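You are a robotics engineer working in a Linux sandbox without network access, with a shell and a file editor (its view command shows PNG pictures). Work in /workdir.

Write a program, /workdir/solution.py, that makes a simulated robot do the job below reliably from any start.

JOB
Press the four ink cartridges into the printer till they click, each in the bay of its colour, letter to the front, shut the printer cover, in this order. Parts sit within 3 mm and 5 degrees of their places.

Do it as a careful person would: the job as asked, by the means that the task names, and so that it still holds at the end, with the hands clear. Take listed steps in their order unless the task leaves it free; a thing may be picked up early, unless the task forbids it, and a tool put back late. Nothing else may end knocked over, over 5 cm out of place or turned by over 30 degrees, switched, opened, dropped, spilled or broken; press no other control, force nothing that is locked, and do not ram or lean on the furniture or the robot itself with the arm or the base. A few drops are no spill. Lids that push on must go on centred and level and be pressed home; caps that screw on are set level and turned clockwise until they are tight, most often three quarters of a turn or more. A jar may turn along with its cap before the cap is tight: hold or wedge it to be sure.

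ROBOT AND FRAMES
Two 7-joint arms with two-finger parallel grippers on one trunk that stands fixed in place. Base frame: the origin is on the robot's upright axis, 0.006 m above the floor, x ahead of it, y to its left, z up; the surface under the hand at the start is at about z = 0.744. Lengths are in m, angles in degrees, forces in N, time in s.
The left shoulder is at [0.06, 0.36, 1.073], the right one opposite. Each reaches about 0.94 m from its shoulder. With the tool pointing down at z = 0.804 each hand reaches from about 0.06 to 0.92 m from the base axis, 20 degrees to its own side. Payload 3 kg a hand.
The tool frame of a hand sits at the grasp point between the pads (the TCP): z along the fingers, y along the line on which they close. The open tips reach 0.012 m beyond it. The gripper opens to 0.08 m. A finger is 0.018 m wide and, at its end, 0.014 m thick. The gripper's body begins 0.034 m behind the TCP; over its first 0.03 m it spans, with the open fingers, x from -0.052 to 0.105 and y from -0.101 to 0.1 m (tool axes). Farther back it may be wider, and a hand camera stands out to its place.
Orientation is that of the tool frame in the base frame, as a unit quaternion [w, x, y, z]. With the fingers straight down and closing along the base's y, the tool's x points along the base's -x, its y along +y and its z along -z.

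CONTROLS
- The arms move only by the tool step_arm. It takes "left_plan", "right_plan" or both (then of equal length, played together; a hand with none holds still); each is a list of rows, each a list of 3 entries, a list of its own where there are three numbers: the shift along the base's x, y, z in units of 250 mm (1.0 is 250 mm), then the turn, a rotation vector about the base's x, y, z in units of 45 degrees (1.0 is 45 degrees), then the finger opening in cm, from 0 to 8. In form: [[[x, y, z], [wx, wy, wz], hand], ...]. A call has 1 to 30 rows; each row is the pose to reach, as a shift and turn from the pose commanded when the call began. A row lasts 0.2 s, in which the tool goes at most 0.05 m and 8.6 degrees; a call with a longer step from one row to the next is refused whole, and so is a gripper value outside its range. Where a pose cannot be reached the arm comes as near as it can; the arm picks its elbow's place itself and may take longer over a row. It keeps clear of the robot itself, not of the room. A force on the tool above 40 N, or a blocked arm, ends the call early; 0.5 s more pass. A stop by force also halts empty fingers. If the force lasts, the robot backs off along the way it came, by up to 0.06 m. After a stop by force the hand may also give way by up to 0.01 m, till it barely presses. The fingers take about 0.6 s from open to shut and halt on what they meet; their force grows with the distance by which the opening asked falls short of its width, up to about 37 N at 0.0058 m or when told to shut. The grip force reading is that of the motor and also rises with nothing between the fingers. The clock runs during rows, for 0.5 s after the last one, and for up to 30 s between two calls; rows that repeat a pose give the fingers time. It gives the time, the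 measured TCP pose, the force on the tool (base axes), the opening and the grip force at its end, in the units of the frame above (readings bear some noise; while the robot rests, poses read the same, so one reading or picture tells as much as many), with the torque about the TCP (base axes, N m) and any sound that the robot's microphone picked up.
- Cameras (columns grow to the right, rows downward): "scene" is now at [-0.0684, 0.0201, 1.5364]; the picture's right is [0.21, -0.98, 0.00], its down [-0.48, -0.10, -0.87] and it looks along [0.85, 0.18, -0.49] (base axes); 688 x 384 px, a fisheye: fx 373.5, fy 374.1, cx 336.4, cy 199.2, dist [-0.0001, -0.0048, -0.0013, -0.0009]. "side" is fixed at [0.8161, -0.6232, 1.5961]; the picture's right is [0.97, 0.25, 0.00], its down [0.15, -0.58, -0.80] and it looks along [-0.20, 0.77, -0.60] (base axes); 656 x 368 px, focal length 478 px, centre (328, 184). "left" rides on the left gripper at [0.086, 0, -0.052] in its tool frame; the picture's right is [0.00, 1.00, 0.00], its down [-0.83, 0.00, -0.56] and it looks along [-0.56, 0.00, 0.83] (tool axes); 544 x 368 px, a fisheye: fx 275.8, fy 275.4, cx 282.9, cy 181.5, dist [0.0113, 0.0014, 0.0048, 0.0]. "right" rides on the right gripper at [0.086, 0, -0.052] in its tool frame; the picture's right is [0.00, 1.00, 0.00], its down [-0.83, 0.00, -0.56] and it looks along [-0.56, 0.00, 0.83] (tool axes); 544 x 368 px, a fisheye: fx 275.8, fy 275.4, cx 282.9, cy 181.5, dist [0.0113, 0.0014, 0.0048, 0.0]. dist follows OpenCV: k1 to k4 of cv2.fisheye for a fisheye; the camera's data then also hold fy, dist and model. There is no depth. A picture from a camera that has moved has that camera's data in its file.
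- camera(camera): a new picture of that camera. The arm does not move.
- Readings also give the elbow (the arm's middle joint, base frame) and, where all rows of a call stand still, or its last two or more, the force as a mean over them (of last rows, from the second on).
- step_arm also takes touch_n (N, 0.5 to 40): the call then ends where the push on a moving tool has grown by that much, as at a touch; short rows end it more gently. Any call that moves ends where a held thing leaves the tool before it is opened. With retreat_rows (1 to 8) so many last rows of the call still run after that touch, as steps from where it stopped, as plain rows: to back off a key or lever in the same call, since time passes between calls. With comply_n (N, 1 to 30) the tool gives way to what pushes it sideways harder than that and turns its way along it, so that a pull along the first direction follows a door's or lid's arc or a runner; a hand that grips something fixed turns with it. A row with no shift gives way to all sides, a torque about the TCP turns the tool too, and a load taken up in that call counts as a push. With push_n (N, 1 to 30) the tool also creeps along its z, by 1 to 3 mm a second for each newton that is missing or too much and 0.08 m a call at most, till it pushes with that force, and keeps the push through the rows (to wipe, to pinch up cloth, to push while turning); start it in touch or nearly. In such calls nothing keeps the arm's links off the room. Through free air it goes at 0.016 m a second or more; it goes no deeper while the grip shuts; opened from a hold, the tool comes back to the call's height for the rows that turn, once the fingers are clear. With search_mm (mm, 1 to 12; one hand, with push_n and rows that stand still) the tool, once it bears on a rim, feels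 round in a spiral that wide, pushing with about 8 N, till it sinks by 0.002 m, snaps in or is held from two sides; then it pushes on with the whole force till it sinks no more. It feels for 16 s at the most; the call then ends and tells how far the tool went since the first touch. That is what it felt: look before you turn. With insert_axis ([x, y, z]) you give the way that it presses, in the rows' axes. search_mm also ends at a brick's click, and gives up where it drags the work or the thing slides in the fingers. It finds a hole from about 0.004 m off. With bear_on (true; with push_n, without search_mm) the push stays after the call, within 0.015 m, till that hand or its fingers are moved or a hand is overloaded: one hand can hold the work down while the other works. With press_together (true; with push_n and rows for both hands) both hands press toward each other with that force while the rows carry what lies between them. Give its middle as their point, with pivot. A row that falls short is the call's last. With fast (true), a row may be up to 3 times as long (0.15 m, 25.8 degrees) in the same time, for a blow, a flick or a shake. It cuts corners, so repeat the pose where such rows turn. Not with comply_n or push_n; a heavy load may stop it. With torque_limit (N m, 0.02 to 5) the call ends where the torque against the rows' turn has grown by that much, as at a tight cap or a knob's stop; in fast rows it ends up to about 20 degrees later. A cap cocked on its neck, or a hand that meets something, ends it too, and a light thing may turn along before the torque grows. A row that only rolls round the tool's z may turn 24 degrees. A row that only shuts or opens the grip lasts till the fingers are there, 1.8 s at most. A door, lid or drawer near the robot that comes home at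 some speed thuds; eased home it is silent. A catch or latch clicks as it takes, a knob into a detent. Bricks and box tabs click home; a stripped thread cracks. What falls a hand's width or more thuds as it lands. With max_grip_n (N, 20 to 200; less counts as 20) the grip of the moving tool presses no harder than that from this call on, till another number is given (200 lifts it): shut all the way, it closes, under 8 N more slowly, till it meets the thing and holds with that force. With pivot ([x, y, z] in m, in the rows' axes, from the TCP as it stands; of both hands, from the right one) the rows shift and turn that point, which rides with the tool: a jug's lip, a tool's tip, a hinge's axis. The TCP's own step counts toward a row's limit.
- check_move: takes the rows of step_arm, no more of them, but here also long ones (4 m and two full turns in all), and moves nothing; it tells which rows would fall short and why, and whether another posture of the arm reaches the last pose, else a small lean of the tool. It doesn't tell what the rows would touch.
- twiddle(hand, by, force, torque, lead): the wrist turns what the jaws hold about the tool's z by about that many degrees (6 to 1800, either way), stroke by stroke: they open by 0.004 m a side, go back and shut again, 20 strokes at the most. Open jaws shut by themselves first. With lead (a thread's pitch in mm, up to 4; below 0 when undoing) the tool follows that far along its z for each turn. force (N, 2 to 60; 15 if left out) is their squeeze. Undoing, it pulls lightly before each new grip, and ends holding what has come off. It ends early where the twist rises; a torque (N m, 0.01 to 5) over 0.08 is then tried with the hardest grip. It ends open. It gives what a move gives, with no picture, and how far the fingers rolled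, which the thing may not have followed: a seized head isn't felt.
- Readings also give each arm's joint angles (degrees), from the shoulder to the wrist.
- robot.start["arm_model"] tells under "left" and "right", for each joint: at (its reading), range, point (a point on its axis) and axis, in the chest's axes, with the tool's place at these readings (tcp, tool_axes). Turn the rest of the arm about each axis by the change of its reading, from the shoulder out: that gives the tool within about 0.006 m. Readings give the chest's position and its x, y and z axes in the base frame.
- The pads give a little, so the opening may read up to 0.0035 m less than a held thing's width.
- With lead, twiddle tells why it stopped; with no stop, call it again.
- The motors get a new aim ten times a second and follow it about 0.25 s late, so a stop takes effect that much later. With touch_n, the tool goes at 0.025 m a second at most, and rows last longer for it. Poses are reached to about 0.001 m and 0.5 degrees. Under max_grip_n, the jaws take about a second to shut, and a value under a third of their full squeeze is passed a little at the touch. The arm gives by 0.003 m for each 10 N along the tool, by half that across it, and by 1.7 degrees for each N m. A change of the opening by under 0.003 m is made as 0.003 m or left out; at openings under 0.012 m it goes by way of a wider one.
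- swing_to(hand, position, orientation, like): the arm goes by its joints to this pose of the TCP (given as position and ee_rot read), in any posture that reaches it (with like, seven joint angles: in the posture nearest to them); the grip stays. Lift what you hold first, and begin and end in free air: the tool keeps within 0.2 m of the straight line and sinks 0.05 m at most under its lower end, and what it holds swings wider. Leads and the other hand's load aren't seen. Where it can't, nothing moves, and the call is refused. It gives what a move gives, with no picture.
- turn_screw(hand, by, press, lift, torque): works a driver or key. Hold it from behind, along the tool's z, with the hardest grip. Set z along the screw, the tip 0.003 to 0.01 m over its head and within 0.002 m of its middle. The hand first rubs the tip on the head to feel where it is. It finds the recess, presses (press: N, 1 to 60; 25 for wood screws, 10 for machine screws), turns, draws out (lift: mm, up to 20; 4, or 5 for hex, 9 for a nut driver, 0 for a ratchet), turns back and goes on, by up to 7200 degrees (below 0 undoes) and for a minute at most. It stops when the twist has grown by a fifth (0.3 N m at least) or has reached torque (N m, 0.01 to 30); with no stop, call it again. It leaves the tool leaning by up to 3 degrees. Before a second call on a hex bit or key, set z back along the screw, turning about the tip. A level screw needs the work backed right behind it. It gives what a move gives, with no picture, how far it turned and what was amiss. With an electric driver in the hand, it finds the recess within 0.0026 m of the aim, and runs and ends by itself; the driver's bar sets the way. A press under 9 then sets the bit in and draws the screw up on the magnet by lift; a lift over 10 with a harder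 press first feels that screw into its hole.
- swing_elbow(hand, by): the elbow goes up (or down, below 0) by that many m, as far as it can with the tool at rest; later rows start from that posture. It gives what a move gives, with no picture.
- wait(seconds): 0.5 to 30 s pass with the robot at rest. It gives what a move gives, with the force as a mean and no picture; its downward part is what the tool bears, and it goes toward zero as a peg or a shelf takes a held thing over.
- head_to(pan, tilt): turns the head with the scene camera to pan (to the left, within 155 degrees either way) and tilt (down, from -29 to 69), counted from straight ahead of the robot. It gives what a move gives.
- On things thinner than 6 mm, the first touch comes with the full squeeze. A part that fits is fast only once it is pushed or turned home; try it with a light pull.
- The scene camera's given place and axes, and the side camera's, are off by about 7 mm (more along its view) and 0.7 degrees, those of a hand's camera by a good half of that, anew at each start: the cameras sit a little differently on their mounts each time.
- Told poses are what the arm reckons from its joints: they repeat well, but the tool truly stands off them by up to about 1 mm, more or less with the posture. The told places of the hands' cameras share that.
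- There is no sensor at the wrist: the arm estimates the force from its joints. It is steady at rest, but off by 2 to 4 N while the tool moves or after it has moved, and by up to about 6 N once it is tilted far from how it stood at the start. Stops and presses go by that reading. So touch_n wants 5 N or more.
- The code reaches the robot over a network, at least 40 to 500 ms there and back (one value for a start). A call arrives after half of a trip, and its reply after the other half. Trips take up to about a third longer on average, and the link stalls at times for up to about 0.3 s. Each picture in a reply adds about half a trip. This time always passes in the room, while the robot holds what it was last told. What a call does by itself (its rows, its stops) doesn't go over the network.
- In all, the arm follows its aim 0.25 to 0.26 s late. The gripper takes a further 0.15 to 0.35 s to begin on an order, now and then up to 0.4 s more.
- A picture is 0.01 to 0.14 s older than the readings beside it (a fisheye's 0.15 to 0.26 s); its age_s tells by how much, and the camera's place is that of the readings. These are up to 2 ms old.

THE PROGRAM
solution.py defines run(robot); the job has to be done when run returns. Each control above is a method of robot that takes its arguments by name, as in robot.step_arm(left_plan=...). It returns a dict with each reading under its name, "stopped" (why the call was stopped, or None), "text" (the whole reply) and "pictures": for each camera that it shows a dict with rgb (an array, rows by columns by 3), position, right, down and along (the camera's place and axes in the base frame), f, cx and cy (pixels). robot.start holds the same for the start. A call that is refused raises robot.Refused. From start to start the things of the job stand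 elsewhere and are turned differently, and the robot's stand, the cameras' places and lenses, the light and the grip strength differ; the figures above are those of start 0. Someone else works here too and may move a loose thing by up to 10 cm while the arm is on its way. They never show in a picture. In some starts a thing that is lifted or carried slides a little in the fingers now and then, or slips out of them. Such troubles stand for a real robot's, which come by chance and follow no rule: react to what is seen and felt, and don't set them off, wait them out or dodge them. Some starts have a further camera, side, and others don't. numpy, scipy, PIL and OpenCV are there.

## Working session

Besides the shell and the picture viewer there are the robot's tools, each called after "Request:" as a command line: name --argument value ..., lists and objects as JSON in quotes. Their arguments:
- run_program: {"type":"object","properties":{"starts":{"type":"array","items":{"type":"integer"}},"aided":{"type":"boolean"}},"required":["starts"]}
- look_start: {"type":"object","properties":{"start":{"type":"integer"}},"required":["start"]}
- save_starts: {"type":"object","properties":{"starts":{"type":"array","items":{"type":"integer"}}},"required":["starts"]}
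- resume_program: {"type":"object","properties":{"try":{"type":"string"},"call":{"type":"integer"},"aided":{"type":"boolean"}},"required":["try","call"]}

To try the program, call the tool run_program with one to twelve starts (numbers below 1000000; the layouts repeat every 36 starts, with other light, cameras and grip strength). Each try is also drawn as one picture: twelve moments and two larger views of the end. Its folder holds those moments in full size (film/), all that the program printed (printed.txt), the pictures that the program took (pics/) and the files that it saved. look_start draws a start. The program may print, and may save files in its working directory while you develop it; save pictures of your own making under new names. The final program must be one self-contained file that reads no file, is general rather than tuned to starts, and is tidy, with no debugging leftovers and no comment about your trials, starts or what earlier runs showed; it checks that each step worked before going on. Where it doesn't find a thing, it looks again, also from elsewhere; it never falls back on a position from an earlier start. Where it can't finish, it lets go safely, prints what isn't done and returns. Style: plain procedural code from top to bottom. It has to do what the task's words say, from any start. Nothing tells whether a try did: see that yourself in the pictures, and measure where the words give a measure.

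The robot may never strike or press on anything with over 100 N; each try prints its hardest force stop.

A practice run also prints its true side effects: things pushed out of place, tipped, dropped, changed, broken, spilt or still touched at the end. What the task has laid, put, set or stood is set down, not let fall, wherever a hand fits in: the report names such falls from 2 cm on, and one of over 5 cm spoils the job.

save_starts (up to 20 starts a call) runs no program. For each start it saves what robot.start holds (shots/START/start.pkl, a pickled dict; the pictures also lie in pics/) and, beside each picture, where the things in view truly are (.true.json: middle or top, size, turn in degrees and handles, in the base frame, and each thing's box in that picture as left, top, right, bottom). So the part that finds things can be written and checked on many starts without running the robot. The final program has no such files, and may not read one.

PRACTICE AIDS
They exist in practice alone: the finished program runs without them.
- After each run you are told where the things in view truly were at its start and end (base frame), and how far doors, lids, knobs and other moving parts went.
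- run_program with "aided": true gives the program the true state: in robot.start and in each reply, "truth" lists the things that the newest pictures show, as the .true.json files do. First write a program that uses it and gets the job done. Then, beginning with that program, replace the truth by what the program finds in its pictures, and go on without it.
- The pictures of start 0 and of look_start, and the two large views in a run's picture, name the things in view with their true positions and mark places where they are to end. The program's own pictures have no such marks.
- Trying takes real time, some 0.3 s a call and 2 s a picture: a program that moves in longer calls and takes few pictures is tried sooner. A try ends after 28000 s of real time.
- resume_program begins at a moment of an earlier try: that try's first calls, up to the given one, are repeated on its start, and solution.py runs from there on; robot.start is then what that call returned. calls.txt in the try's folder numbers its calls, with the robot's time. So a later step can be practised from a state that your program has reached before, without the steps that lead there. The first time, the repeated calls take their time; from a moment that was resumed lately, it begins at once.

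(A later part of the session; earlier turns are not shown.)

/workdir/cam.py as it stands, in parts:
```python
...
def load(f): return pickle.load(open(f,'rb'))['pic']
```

```bash
cd /workdir && ls && cat src/a_head.py src/b_arm.py
```

```text
ba0.py
ba1.py
ba2.py
ba3.py
ba4.py
cam.py
lib0.py
mont.py
mount0.npy
pics
runs
shots
solution.py
src
start0
summ.py
t1.py
t2.py
top.py
v
"""Press four ink cartridges into the bays of their colours, then shut the printer cover.

Lengths are in metres and angles in degrees. A pose is a pair (position, 3x3 axes).
Printer frame: origin in the middle of the cover's hinge, x to the back, y to the left, z up.
Cartridge frame: origin in the middle of the body, axes like the printer's when it sits in its bay.
"""
import itertools

import cv2
import numpy as np
from scipy.spatial.transform import Rotation

X, Y, Z = np.eye(3)
DOWN = np.diag([-1.0, 1.0, -1.0])       # fingers down, hand camera toward the robot
SIDE = {"left": 1, "right": -1}

# The robot.
TIP = 0.012                             # finger tips beyond the TCP
LENS = np.array([0.0866, 0.0, -0.052])  # hand camera in the tool frame, as drawn
LENS_AXES = Rotation.from_euler("xyz", [-34.2, 0, 90], degrees=True).as_matrix()

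# The printer.
HINGE_HEIGHT = 0.139                    # over the desk
CARRIAGE = np.array([-0.073, -0.051, -0.042])   # top of the carriage, amid the four bays
BAY_Y = {"black": 0.039, "cyan": 0.013, "magenta": -0.013, "yellow": -0.039}
LABEL_X = -0.0335                       # colour labels, from the middle of the bays
SEATED = 0.031                          # top of a latched cartridge over the carriage
COVER_LENGTH = 0.151
COVER_HALF_WIDTH = 0.138
TAB_LENGTH = 0.166

# The cartridges.
HALF = np.array([0.0225, 0.0078, 0.028])
HOLDER_FLOOR = 0.005                    # a cartridge in the holder stands this much over the desk


class Trouble(Exception):
    """A step cannot be done."""


# ---------------------------------------------------------------- geometry

def turn(axis, degrees):
    return Rotation.from_rotvec(np.asarray(axis, float) * degrees, degrees=True).as_matrix()


def turn_vector(axes):
    return Rotation.from_matrix(axes).as_rotvec(degrees=True)


def unit(vector):
    return vector / (np.linalg.norm(vector, axis=-1, keepdims=True) + 1e-12)


def heading(vector):
    return np.degrees(np.arctan2(vector[..., 1], vector[..., 0]))


def compose(outer, inner):
    return outer[0] + outer[1] @ inner[0], outer[1] @ inner[1]


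def invert(pose):
    return -pose[0] @ pose[1], pose[1].T


def shifted(pose, shift):
    return pose[0] + shift, pose[1]


def place(pose, points):
    """Points of the pose's own frame, in the outer frame."""
    return pose[0] + np.asarray(points, float) @ pose[1].T


def local(pose, points):
    """Points of the outer frame, in the pose's own frame."""
    return (np.asarray(points, float) - pose[0]) @ pose[1]


def grid(*ranges):
    return np.array(list(itertools.product(*ranges)), float)


# ---------------------------------------------------------------- the arms

def shoulder(job, hand):
    return job["chest"] + job["arms"][hand]["point"][0]


def arm_chain(job, hand, angles):
    """For rows of joint angles: the joints' points and axes, the TCP and the tool's axes."""
    arm = job["arms"][hand]
    spin = np.tile(np.eye(3), (len(angles), 1, 1))
    shift = np.tile(job["chest"], (len(angles), 1))
    points, axes = [], []
    for point, axis, change in zip(arm["point"], arm["axis"], (angles - arm["at"]).T):
        points.append(spin @ point + shift)
        axes.append(spin @ axis)
        spin = spin @ turn(np.outer(change, axis), 1)
        shift = points[-1] - spin @ point
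    return np.stack(points, 1), np.stack(axes, 1), spin @ arm["tcp"] + shift, spin @ arm["tool_axes"].T


def arm_postures(job, hand, poses):
    """Elbow-up joint angles for tool poses, the joints' points, and which poses are well within reach."""
    goal = np.array([pose[0] for pose in poses])
    goal_axes = np.array([pose[1] for pose in poses])
    bearing = heading(goal - shoulder(job, hand))
    angles = np.tile([0.0, 25.0, 0.0, 95.0, 0.0, 60.0, 0.0], (len(poses), 1))
    angles[:, 0] = -SIDE[hand] * bearing
    angles[:, 6] = SIDE[hand] * (heading(goal_axes[:, :, 1]) - 90 - bearing)
    upright = np.array([0, 0, 0.3, 0, 0.1, 0, 0])
    for step in range(30):
        points, axes, tcp, tool = arm_chain(job, hand, angles)
        miss = np.hstack([goal - tcp, 0.2 * np.radians(turn_vector(goal_axes @ tool.transpose(0, 2, 1)))])
        slopes = np.concatenate([np.cross(axes, tcp[:, None] - points), 0.2 * axes], 2)
        ease = -np.radians(angles) * upright * (step < 22)
        rest = miss - np.einsum("nj,njk->nk", ease, slopes)
        normal = slopes.transpose(0, 2, 1) @ slopes + 2e-4 * np.eye(6)
        change = np.degrees(ease + (slopes @ np.linalg.solve(normal, rest[..., None]))[..., 0])
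        angles += change / np.maximum(1, np.abs(change).max(1, keepdims=True) / 20)
    angles[:, 6] = (angles[:, 6] + 225) % 360 - 225
    low, high = job["arms"][hand]["range"].T
    good = (np.linalg.norm(miss, axis=1) < 0.002) & (angles[:, 3] > 46) & (np.abs(angles[:, 2]) < 50)
    return angles, points, good & np.all((angles > low + 8) & (angles < high - 8), 1)


def tool_pose(job, hand):
    w, x, y, z = job["reading"][hand + "_ee_rot"]
    return np.array(job["reading"][hand + "_position"]), Rotation.from_quat([x, y, z, w]).as_matrix()


def grip_width(job, hand):
    return job["reading"][hand + "_grip_width"]


def note(job, reply):
    job["reading"] = reply
    job["heard"] += str(reply.get("heard") or "")


def settle(job):
    note(job, job["robot"].wait(seconds=0.6))


def follow(job, hand, poses, **options):
    """Lead the tool through poses, one a row. Returns why it was stopped, or None."""
    for first in range(0, len(poses), 30):
        position, axes = job["aim"][hand]
        part = poses[first:first + 30]
        rows = [[((p - position) / 0.25).tolist(), (turn_vector(a @ axes.T) / 45).tolist(),
                 100 * job["opening"][hand]] for p, a in part]
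        note(job, job["robot"].step_arm(**{hand + "_plan": rows}, **options))
        stopped = job["reading"]["stopped"]
        job["aim"][hand] = part[-1]
        if stopped or "push_n" in options or np.linalg.norm(tool_pose(job, hand)[0] - part[-1][0]) > 0.012:
            settle(job)
            job["aim"][hand] = tool_pose(job, hand)
            return stopped or (None if "push_n" in options else "the arm fell short")
    return None


def straight(start, goal, speed):
    """Evenly spaced row poses along the straight way from start to goal."""
    shift, spin = goal[0] - start[0], turn_vector(goal[1] @ start[1].T)
    count = int(max(np.linalg.norm(shift) / (0.2 * speed), np.linalg.norm(spin) / 7) + 1)
    return [(start[0] + shift * k / count, turn(spin, k / count) @ start[1]) for k in range(1, count + 1)]


def move(job, hand, goal, speed=0.1, **options):
    return follow(job, hand, straight(job["aim"][hand], goal, speed), **options)


def lift(job, hand, height, speed=0.06):
    return move(job, hand, shifted(job["aim"][hand], height * Z), speed)


def trim(job, hand):
    """Nudge the tool until it reads as being where it was sent."""
    goal = job["aim"][hand]
    for _ in range(3):
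        settle(job)
        position, axes = tool_pose(job, hand)
        if np.linalg.norm(position - goal[0]) < 0.0006 and np.linalg.norm(turn_vector(axes @ goal[1].T)) < 0.4:
            return
        job["aim"][hand] = position, axes
        move(job, hand, goal)


def set_fingers(job, hand, opening):
    job["opening"][hand] = opening
    follow(job, hand, [job["aim"][hand]] * 3)


def swinging(job, hand, start, goal):
    """Row poses from start to goal that turn the hand the way round which its last joint allows."""
    ends = []
    for position, axes in (start, goal):
        pointing = -axes[:, 2]
        lean = unit(np.cross(Z, pointing)) * np.degrees(np.arccos(np.clip(pointing[2], -1, 1)))
        middle = heading(position - shoulder(job, hand)) - 45 * SIDE[hand]
        yaw = heading((turn(lean, -1) @ axes)[:, 1]) - 90
        ends.append(np.r_[position, lean, middle + (yaw - middle + 180) % 360 - 180])
    change = ends[1] - ends[0]
    count = int(max(np.linalg.norm(change[:3]) / 0.035, np.linalg.norm(change[3:]) / 6.5) + 1)
    rows = [ends[0] + change * k / count for k in range(1, count + 1)]
    return [(row[:3], turn(row[3:6], 1) @ turn(Z, row[6]) @ DOWN) for row in rows]


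def new_job(robot):
    start = robot.start
    job = {"robot": robot, "reading": start, "heard": "", "chest": np.array(start["chest position"]),
           "arms": {hand: {key: np.array(value) for key, value in start["arm_model"][hand].items()} for hand in SIDE},
           "opening": {hand: 0.08 for hand in SIDE}}
    job["aim"] = {hand: tool_pose(job, hand) for hand in SIDE}
    return job
```

```bash
cd /workdir && cat src/x_collect.py top.py cam.py mont.py ba0.py ba1.py; ls runs/007_start0 runs/006_start0
```

```text
import pickle
def snap(job,hand,name):
    settle(job)
    p=job['robot'].camera(camera=hand)['pictures'][hand]
    pickle.dump({'pic':p,'pose':tool_pose(job,hand),'w':grip_width(job,hand),'hand':hand},open(name+'.pkl','wb'))
def cam_at(cam,yaw,tilt):
    R=turn(Z,yaw)@turn(Y,tilt)@DOWN
    return np.array(cam)-R@LENS,R
def go(job,hand,pose):
    a,_,ok=arm_postures(job,hand,[pose])
    if not ok[0]: print('unreachable',hand,pose[0],a); return False
    s=follow(job,hand,swinging(job,hand,job['aim'][hand],pose))
    print(hand,s,a[0].round(),job['reading'][hand+'_joint angles'])
    return True
def run(robot):
    job=new_job(robot)
    T=robot.start['truth']
    cov=[t for t in T if t['name']=='printer cover'][0]
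    ca=[t for t in T if t['name']=='ink cartridge']
    ax=np.array(cov['axis']); yaw=np.degrees(np.arctan2(-ax[0],ax[1])); P=(np.array(cov['pivot']),turn(Z,yaw))
    go(job,'left',(np.array([0.38,0.45,1.15]),DOWN))
    go(job,'right',cam_at([0.58,-0.25,1.2],0,12)); snap(job,'right','survey')
    go(job,'right',(place(P,[-0.12,-0.05,0.2]),P[1]@DOWN))
    k=0
    for off,R in [([-0.085,-0.05,0.10],np.eye(3)),([-0.085,-0.05,0.025],np.eye(3)),([-0.13,-0.1,0.1],turn(X,25)),([-0.13,0.0,0.1],turn(X,-25)),([-0.14,-0.05,0.08],turn(Y,25)),([-0.16,-0.05,0.1],turn(Z,80)),([-0.16,-0.05,0.1],turn(Z,-70))]:
        if go(job,'right',(place(P,off),P[1]@R@DOWN)): snap(job,'right',f'p{k}')
        k+=1
    go(job,'right',cam_at(place(P,[-0.36,0.0,0.2]),yaw,30)); snap(job,'right','front')
    go(job,'right',(np.array([0.38,-0.45,1.15]),DOWN))
    k=0
    for off,yw,tl in [([-0.33,0.42,0.2],-10,22),([-0.33,0.22,0.2],0,22),([-0.17,0.3,0.2],0,15)]:
        if go(job,'left',cam_at(place(P,off),yaw+yw,tl)): snap(job,'left',f's{k}')
        k+=1
    tray=[t for t in ca if t['centre'][2]-(P[0][2]-0.139)>0.031]
    loose=[t for t in ca if t not in tray]
    k=0
    for t in [min(tray,key=lambda t:t['centre'][1])]+loose:
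        c=np.array(t['centre']); b=heading(c-shoulder(job,'left'))
        for yw in (b,b-60):
            for fw in (0.0,0.03,0.06):
                pose=(np.r_[c[:2],P[0][2]+0.02]-turn(Z,b)@X*fw,turn(Z,yw)@DOWN)
                if local(P,pose[0])[0]>-0.06: continue
                if go(job,'left',pose): snap(job,'left',f'c{k}'); break
            k+=1
    go(job,'left',(job['aim']['left'][0]+0.1*Z-0.05*X,job['aim']['left'][1]))
from cam import *
import json,glob
def truth(s):
    T={}
    for f in glob.glob(f'/workdir/shots/{s}/pics/*.true.json'):
        for t in json.load(open(f))['things']: T[(t['name'],tuple(t['centre']))]=t
    T=list(T.values()); cov=[t for t in T if t['name']=='printer cover'][0]
    piv=np.array(cov['pivot']); ax=cov['axis']
    return dict(piv=piv,yaw=np.degrees(np.arctan2(-ax[0],ax[1])),desk=piv[2]-0.139,open=cov['now'],carts=[t for t in T if t['name']=='ink cartridge'])
if __name__=='__main__':
    ims=[]
    for s in (5,7,9,13,14,16,18,34,21,22,27,10):
        st=pickle.load(open(f'shots/{s}/start.pkl','rb')); t=truth(s)
        i=ortho(st['pictures']['left'],np.array([0,0,t['desk']]),np.array([0,-1.,0]),np.array([-1.,0,0]),(-0.45,0.25),(-1.0,-0.3),0.0015)
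        i=(255*(i/255.)**0.7).astype(np.uint8).copy()
        px=lambda p:(int((0.45-p[1])/0.0015),int((1.0-p[0])/0.0015))
        P=Rz(t['yaw']); cs=[px(t['piv']+P@[a,b,0]) for a,b in((-0.16,0.18),(0.1,0.18),(0.1,-0.18),(-0.16,-0.18))]
        cv2.polylines(i,[np.array(cs)],True,(255,0,0),1)
        cv2.circle(i,px((0.06,-0.36)),int(0.80/0.0015),(0,255,0),1); cv2.circle(i,px((0.06,0.36)),int(0.80/0.0015),(0,0,255),1)
        cv2.drawMarker(i,px((0.45,0)),(255,0,255),0,10)
        cv2.putText(i,str(s),(5,20),0,0.7,(255,255,0),2); ims.append(i)
    cv2.imwrite('v/a.png',np.vstack([np.hstack(ims[k:k+4]) for k in (0,4,8)])[:,:,::-1])
import numpy as np, cv2, pickle
from lib0 import *
def camR(p):
    M=np.stack([p['right'],p['down'],p['along']],1); u,_,vt=np.linalg.svd(M); return u@vt
def proj(p,X):
    c=(np.asarray(X,float)-p['position'])@camR(p)
    if p.get('model')=='fisheye':
        r=np.hypot(c[...,0],c[...,1])+1e-12; th=np.arctan2(r,c[...,2]); k=p['dist']; t2=th*th
        d=th*(1+t2*(k[0]+t2*(k[1]+t2*(k[2]+t2*k[3]))))/r
        return np.stack([p['cx']+p['f']*c[...,0]*d,p['cy']+p['fy']*c[...,1]*d],-1)
    return np.stack([p['cx']+p['f']*c[...,0]/c[...,2],p['cy']+p['f']*c[...,1]/c[...,2]],-1)
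def ray(p,uv):
    uv=np.asarray(uv,float)
    x=(uv[...,0]-p['cx'])/p['f']; y=(uv[...,1]-p['cy'])/p.get('fy',p['f'])
    if p.get('model')=='fisheye':
        d=np.hypot(x,y)+1e-12; th=d.copy(); k=p['dist']
        for _ in range(8):
            t2=th*th; th=d/(1+t2*(k[0]+t2*(k[1]+t2*(k[2]+t2*k[3]))))
        v=np.stack([x/d*np.sin(th),y/d*np.sin(th),np.cos(th)],-1)
    else:
        v=np.stack([x,y,np.ones_like(x)],-1); v/=np.linalg.norm(v,axis=-1,keepdims=True)
    return v@camR(p).T
def tri(ps,uvs):
    A=np.zeros((3,3));b=np.zeros(3)
    for p,uv in zip(ps,uvs):
        d=ray(p,uv); M=np.eye(3)-np.outer(d,d); A+=M; b+=M@p['position']
    X=np.linalg.solve(A,b)
    return X,[np.round(proj(p,X)-uv,1).tolist() for p,uv in zip(ps,uvs)]
def ortho(p,o,u,v,ur,vr,res):
    a=np.arange(ur[0],ur[1]+1e-9,res); b=np.arange(vr[0],vr[1]+1e-9,res)
    X=o+a[None,:,None]*u+b[:,None,None]*v
    uv=proj(p,X).astype(np.float32)
    return cv2.remap(p['rgb'],uv[...,0],uv[...,1],cv2.INTER_CUBIC)
def load(f): return pickle.load(open(f,'rb'))['pic']
import cv2,numpy as np,sys
def mont(files,cols,out,scale=1.0,labels=None):
    ims=[cv2.imread(f) for f in files]
    h=max(i.shape[0] for i in ims); w=max(i.shape[1] for i in ims)
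    rows=(len(ims)+cols-1)//cols
    M=np.zeros((rows*h,cols*w,3),np.uint8)
    for k,i in enumerate(ims):
        i=i.copy()
        cv2.putText(i,labels[k] if labels else str(k),(5,20),0,0.6,(0,255,255),2)
        M[k//cols*h:k//cols*h+i.shape[0],k%cols*w:k%cols*w+i.shape[1]]=i
    if scale!=1: M=cv2.resize(M,None,fx=scale,fy=scale,interpolation=cv2.INTER_AREA if scale<1 else cv2.INTER_CUBIC)
    cv2.imwrite(out,M)
if __name__=='__main__':
    for k in range(3):
        r=range(k*12,k*12+12)
        mont([f'shots/{s}/pics/000_scene.png' for s in r],3,f'v/scene{k}.png',labels=[str(s) for s in r])
from cam import *
from scipy.optimize import least_squares
d='runs/005_start0/'
D=[pickle.load(open(d+f'p{k}.pkl','rb')) for k in range(13)]
MR=Rot.from_euler('xyz',[-34.2,0,90],degrees=True).as_matrix(); MT=np.array([0.0865,0,-0.052])
def withmount(r,m,own=True):
    p=dict(r['pic'])
    if own: t,R=r['pose']
    else:
        R=camR(p)@MR.T; t=p['position']-R@MT
    C=R@Rot.from_rotvec(m[3:6]).as_matrix()@MR
    p['position']=t+R@(MT+m[:3]); p['right'],p['down'],p['along']=C.T
    return p
obs={0:[(322,89),(294,89),(265,89),(237,90)],1:[(885,127),(845,127),(803,127),(762,127)],2:[(1443,158),(1391,158),(1339,158),(1288,158)],
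3:[(270,500),(232,483),(194,464),(156,447)],4:[(945,448),(909,465),(870,483),(832,502)],5:[(1391,514),(1362,520),(1333,527),(1302,534)],6:[(348,902),(317,895),(287,887),(258,881)],
7:[(873,978),(840,978),(806,979),(772,979)],9:[(234,1264),(227,1240),(220,1214),(211,1187)],10:[(896,1189),(888,1216),(880,1242),(872,1266)],11:[(1363,1141),(1383,1156),(1403,1171),(1422,1184)]}
piv=np.array([0.825,-0.113,0.883]); Q=Rz(4.5)
if __name__=='__main__':
  for own in (True,False):
    def res(x):
        out=[]
        for k,o in obs.items():
            p=withmount(D[k],x[:6],own)
            out.append(proj(p,x[6:].reshape(4,3))-(np.array(o)-[544*(k%3),368*(k//3)]))
        return np.array(out).ravel()
    x0=np.r_[np.zeros(6),np.array([piv+Q@[-0.11,-0.015-0.025*i,-0.04] for i in range(4)]).ravel()]
    s=least_squares(res,x0); print(own,np.sqrt(np.mean(s.fun**2)),s.x[:3]*1000,np.degrees(s.x[3:6])); print((s.x[6:].reshape(4,3)-piv)@Q*1000)
    print(np.round(s.fun.reshape(-1,4,2).mean(1),1).tolist())
from ba0 import *
from scipy.ndimage import gaussian_filter
def grid(img,ur,vr,res,step=10,col=(255,255,0)):
    img=np.ascontiguousarray(img)
    for a in range(int(np.ceil(ur[0]*1000/step))*step,int(ur[1]*1000)+1,step):
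        x=int(round((a/1000-ur[0])/res)); cv2.line(img,(x,0),(x,8),col,1); cv2.putText(img,str(a),(x+2,20),0,0.4,col,1)
    for b in range(int(np.ceil(vr[0]*1000/step))*step,int(vr[1]*1000)+1,step):
        y=int(round((b/1000-vr[0])/res)); cv2.line(img,(0,y),(8,y),col,1); cv2.putText(img,str(b),(10,y+4),0,0.4,col,1)
    return img
def gam(i,g=0.6): return (255*(np.clip(i,0,255)/255.)**g).astype(np.uint8)
if __name__=='__main__':
    ks=[0,1,2,3,4,5,6,7,9,10]
    def O(k,x,res=0.001,ur=(-0.06,0.06),vr=(-0.014,0.075)):
        return ortho(withmount(D[k],x[:6],False),piv+Q@[-0.1065,-0.051,x[6]],-Q[:,1],Q[:,0],ur,vr,res).astype(float)
    def res(x):
        I=np.array([gaussian_filter(O(k,x,vr=(-0.014,0.014)),(1.0,1.0,0)) for k in ks]); I/=I.mean((1,2),keepdims=True)
        return (I-I.mean(0)).ravel()
    x=np.array([-0.0049,0.0005,0.0072,-0.0036,0.0064,0,-0.043])
    for it in range(8):
        r=res(x); J=np.stack([(res(x+e)-res(x-e))/2/np.linalg.norm(e) for e in np.diag([3e-4]*3+[2e-3]*3+[3e-4])],1)
        x-=np.linalg.lstsq(J,r,rcond=None)[0]; print(np.std(r),np.round(x[:3]*1000,2),np.degrees(x[3:6]).round(2),x[6])
    np.save('mount0.npy',x)
    ur=(-0.065,0.065);vr=(-0.02,0.08)
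    ims=[grid(gam(O(k,x,0.0002,ur,vr)),ur,vr,0.0002) for k in (2,7,9)]
    ims.append(grid(gam(np.mean([O(k,x,0.0002,ur,vr) for k in (1,2,3,4,7)],0)),ur,vr,0.0002))
    cv2.imwrite('v/a.png',np.vstack([np.hstack(ims[:2]),np.hstack(ims[2:])])[:,:,::-1])
runs/006_start0:
C0.pkl
C0.png
C1.pkl
C1.png
C2.pkl
C2.png
C3.pkl
C3.png
C4.pkl
C4.png
K0.pkl
K0.png
K1.pkl
K1.png
K2.pkl
K2.png
K3.pkl
K3.png
K4.pkl
K4.png
M0.pkl
M0.png
M1.pkl
M1.png
M2.pkl
M2.png
M3.pkl
M3.png
M4.pkl
M4.png
Y0.pkl
Y0.png
Y1.pkl
Y1.png
Y2.pkl
Y2.png
Y3.pkl
Y3.png
Y4.pkl
Y4.png
calls.txt
film
film.png
pics
printed.txt
solution.py

runs/007_start0:
c0.pkl
c1.pkl
calls.txt
film
film.png
front.pkl
p0.pkl
p1.pkl
p2.pkl
p3.pkl
p4.pkl
p5.pkl
p6.pkl
pics
printed.txt
s0.pkl
s1.pkl
s2.pkl
solution.py
survey.pkl
```

```bash
cd /workdir && cat > show.py <<'EOF'
import pickle,sys,cv2,numpy as np,os
def show(files,cols,out='v/a.png',scale=1.0,g=0.8):
    ims=[]
    for f in files:
        if not os.path.exists(f): ims.append(np.zeros((368,544,3),np.uint8)); continue
        i=pickle.load(open(f,'rb'))['pic']['rgb']; i=(255*(i/255.)**g).astype(np.uint8).copy()
        cv2.putText(i,f.split('start')[-1][:-4],(5,20),0,0.6,(255,255,0),2); ims.append(i)
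    while len(ims)%cols: ims.append(np.zeros_like(ims[0]))
    M=np.vstack([np.hstack(ims[k:k+cols]) for k in range(0,len(ims),cols)])
    if scale!=1: M=cv2.resize(M,None,fx=scale,fy=scale,interpolation=cv2.INTER_AREA if scale<1 else cv2.INTER_CUBIC)
    cv2.imwrite(out,M[:,:,::-1])
EOF
python -c "
from show import *
show([f'runs/007_start5/{n}.pkl' for n in 'survey p0 p1 front s0 s1 s2 c0 c2'.split()],3)
show([f'runs/007_start{s}/p1.pkl' for s in range(12)],4,'v/b.png',0.9)"
```

```text
(no output)
```

View /workdir/v/a.png

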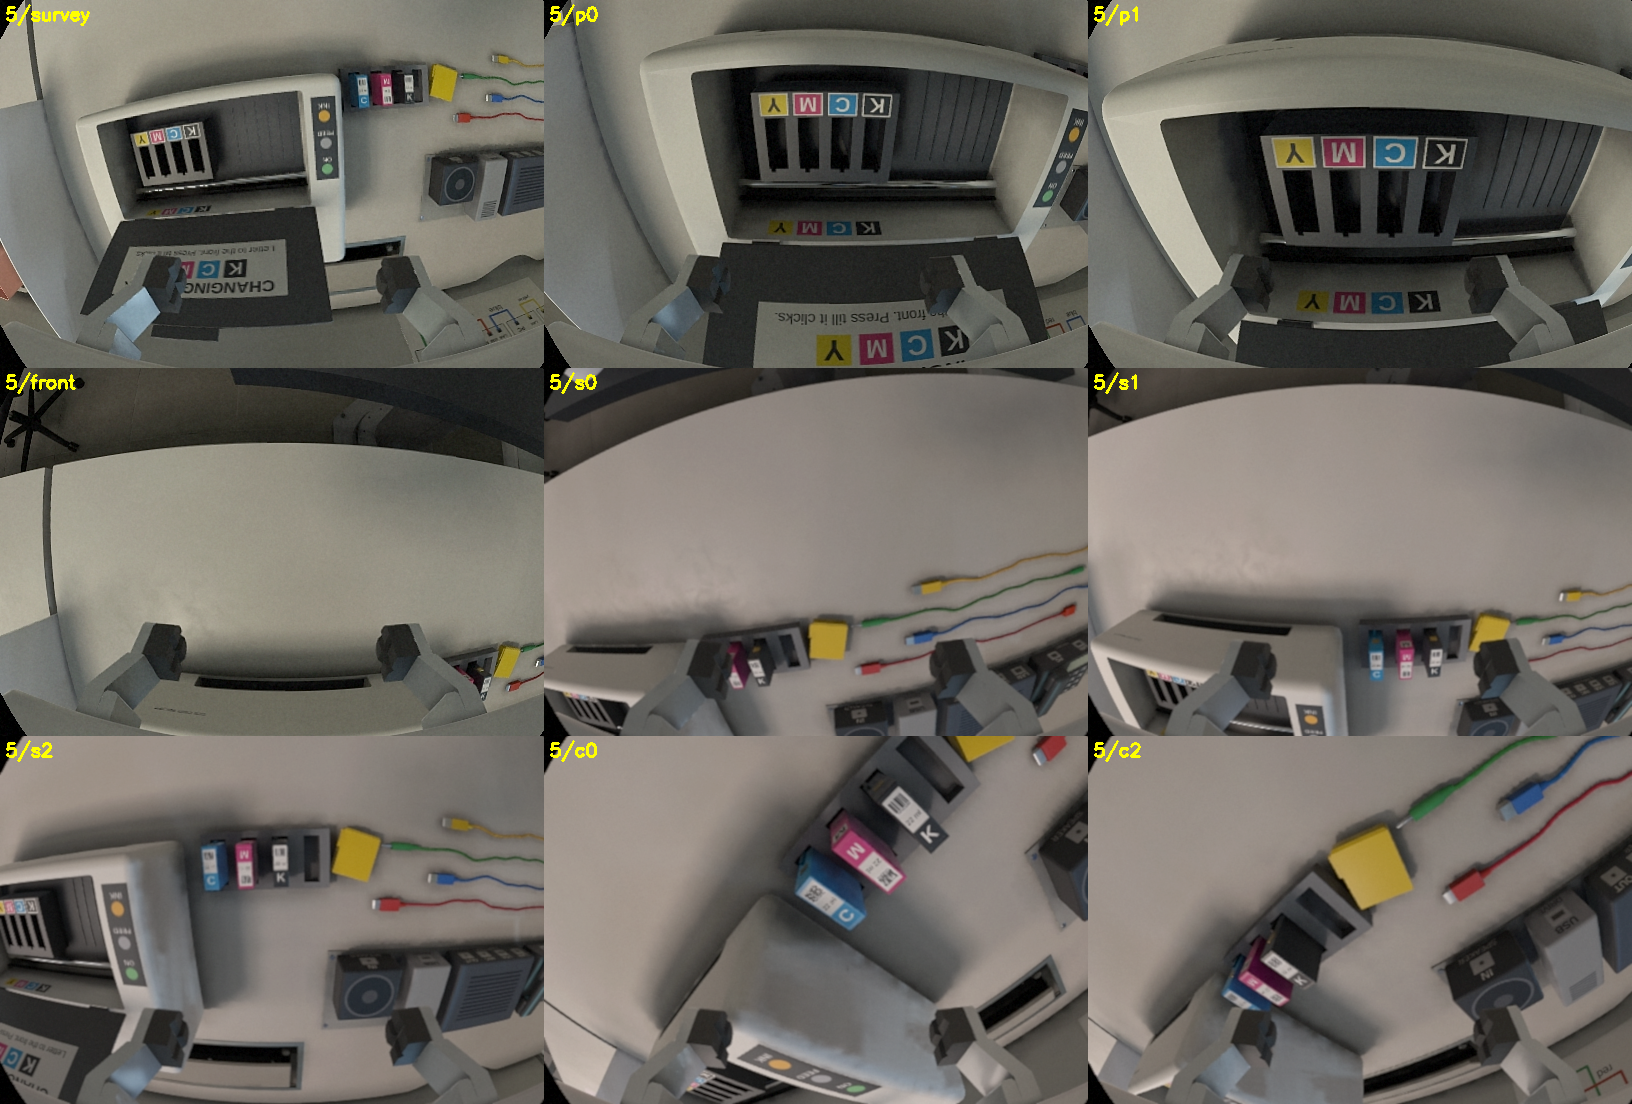

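View /workdir/v/b.png

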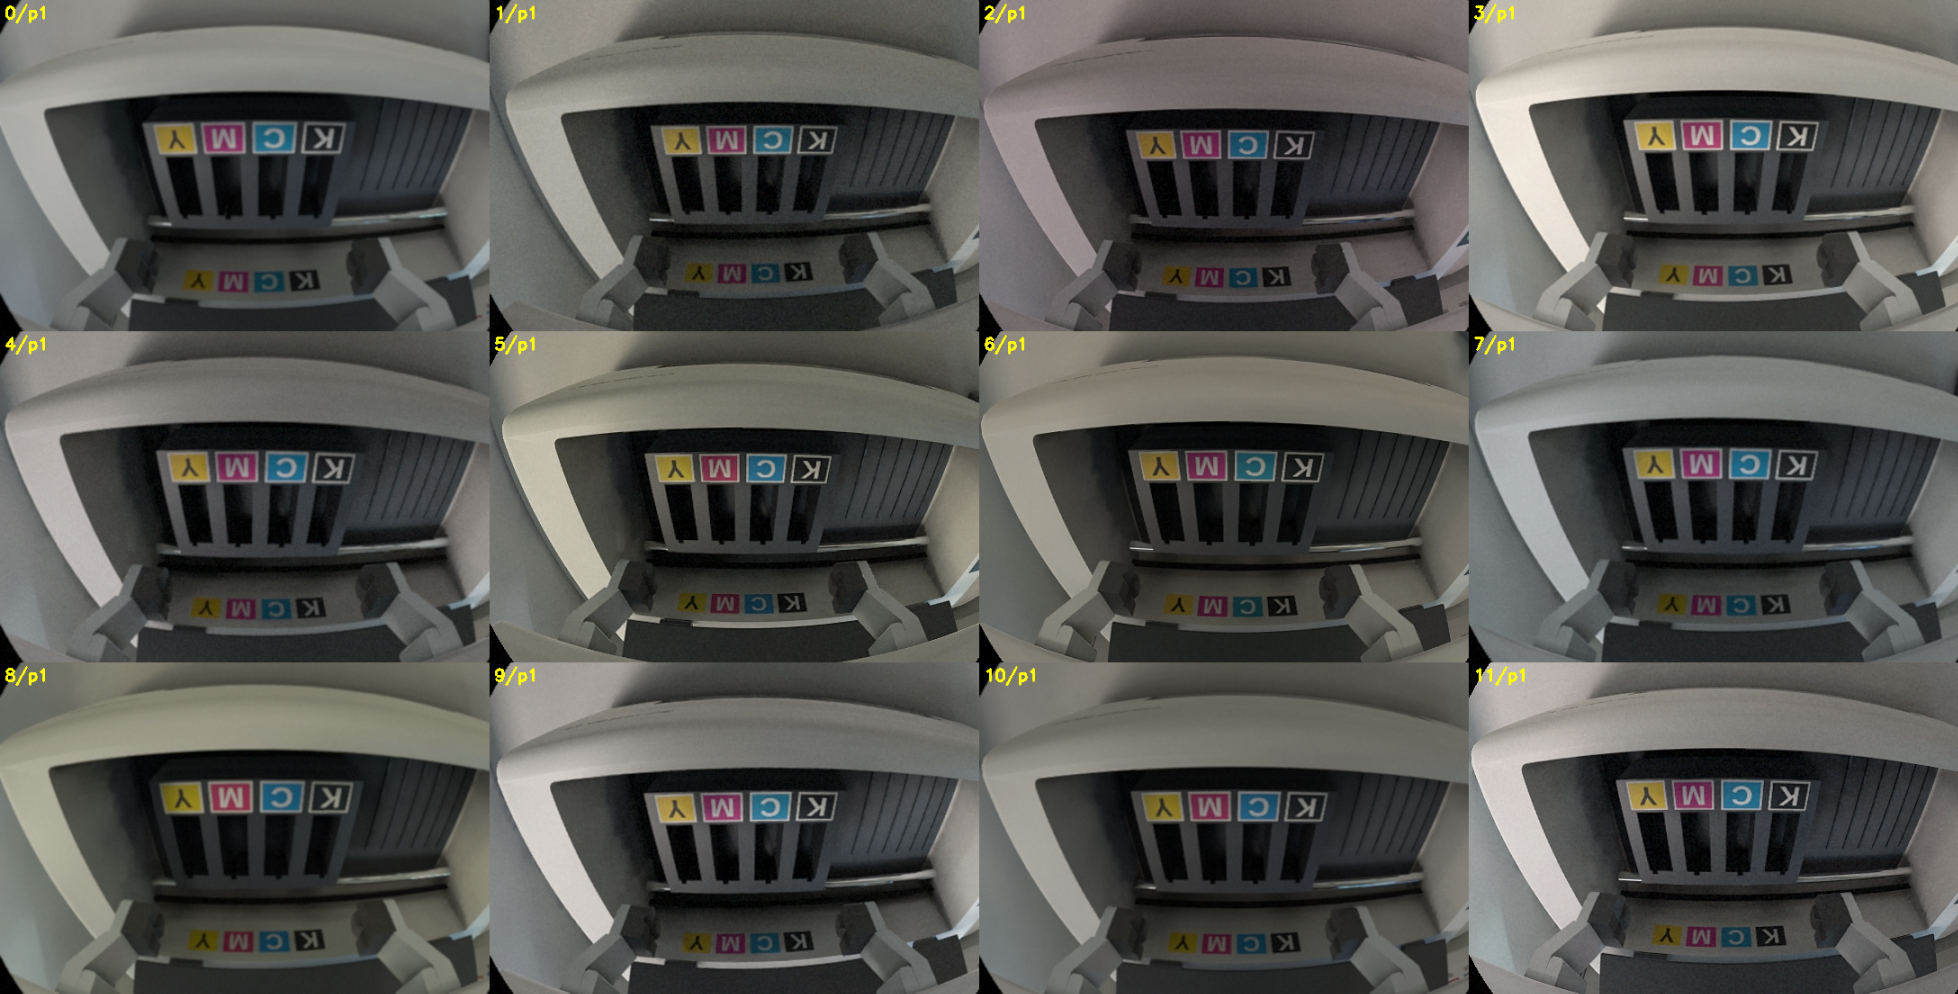

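```bash
cd /workdir && python -c "
from show import *
show([f'runs/006_start0/{n}.pkl' for n in 'K0 K1 K2 K3 K4 Y0 Y1 Y2 Y3'.split()],3)
"; sed -n 1,200p runs/006_start0/solution.py | grep -n "snap\|shot\|save" | head -20
```

```text
30:    def snap(s,h,name):
49:        a.move('right',top+[0,0,0.03],hold=2); a.snap('right',name+'0')
52:        a.move('right',top+[0,0,0.05],v=0.01); a.snap('right',name+'1')
57:        a.move('right',bay+[0,0,0.054+0.005],P@DOWN,hold=3); a.snap('right',name+'2')
67:        a.snap('right',name+'3'); carts(a,'right')
75:        a.move('right',bay+[0,0,0.1],g=8); a.snap('right',name+'4')
```

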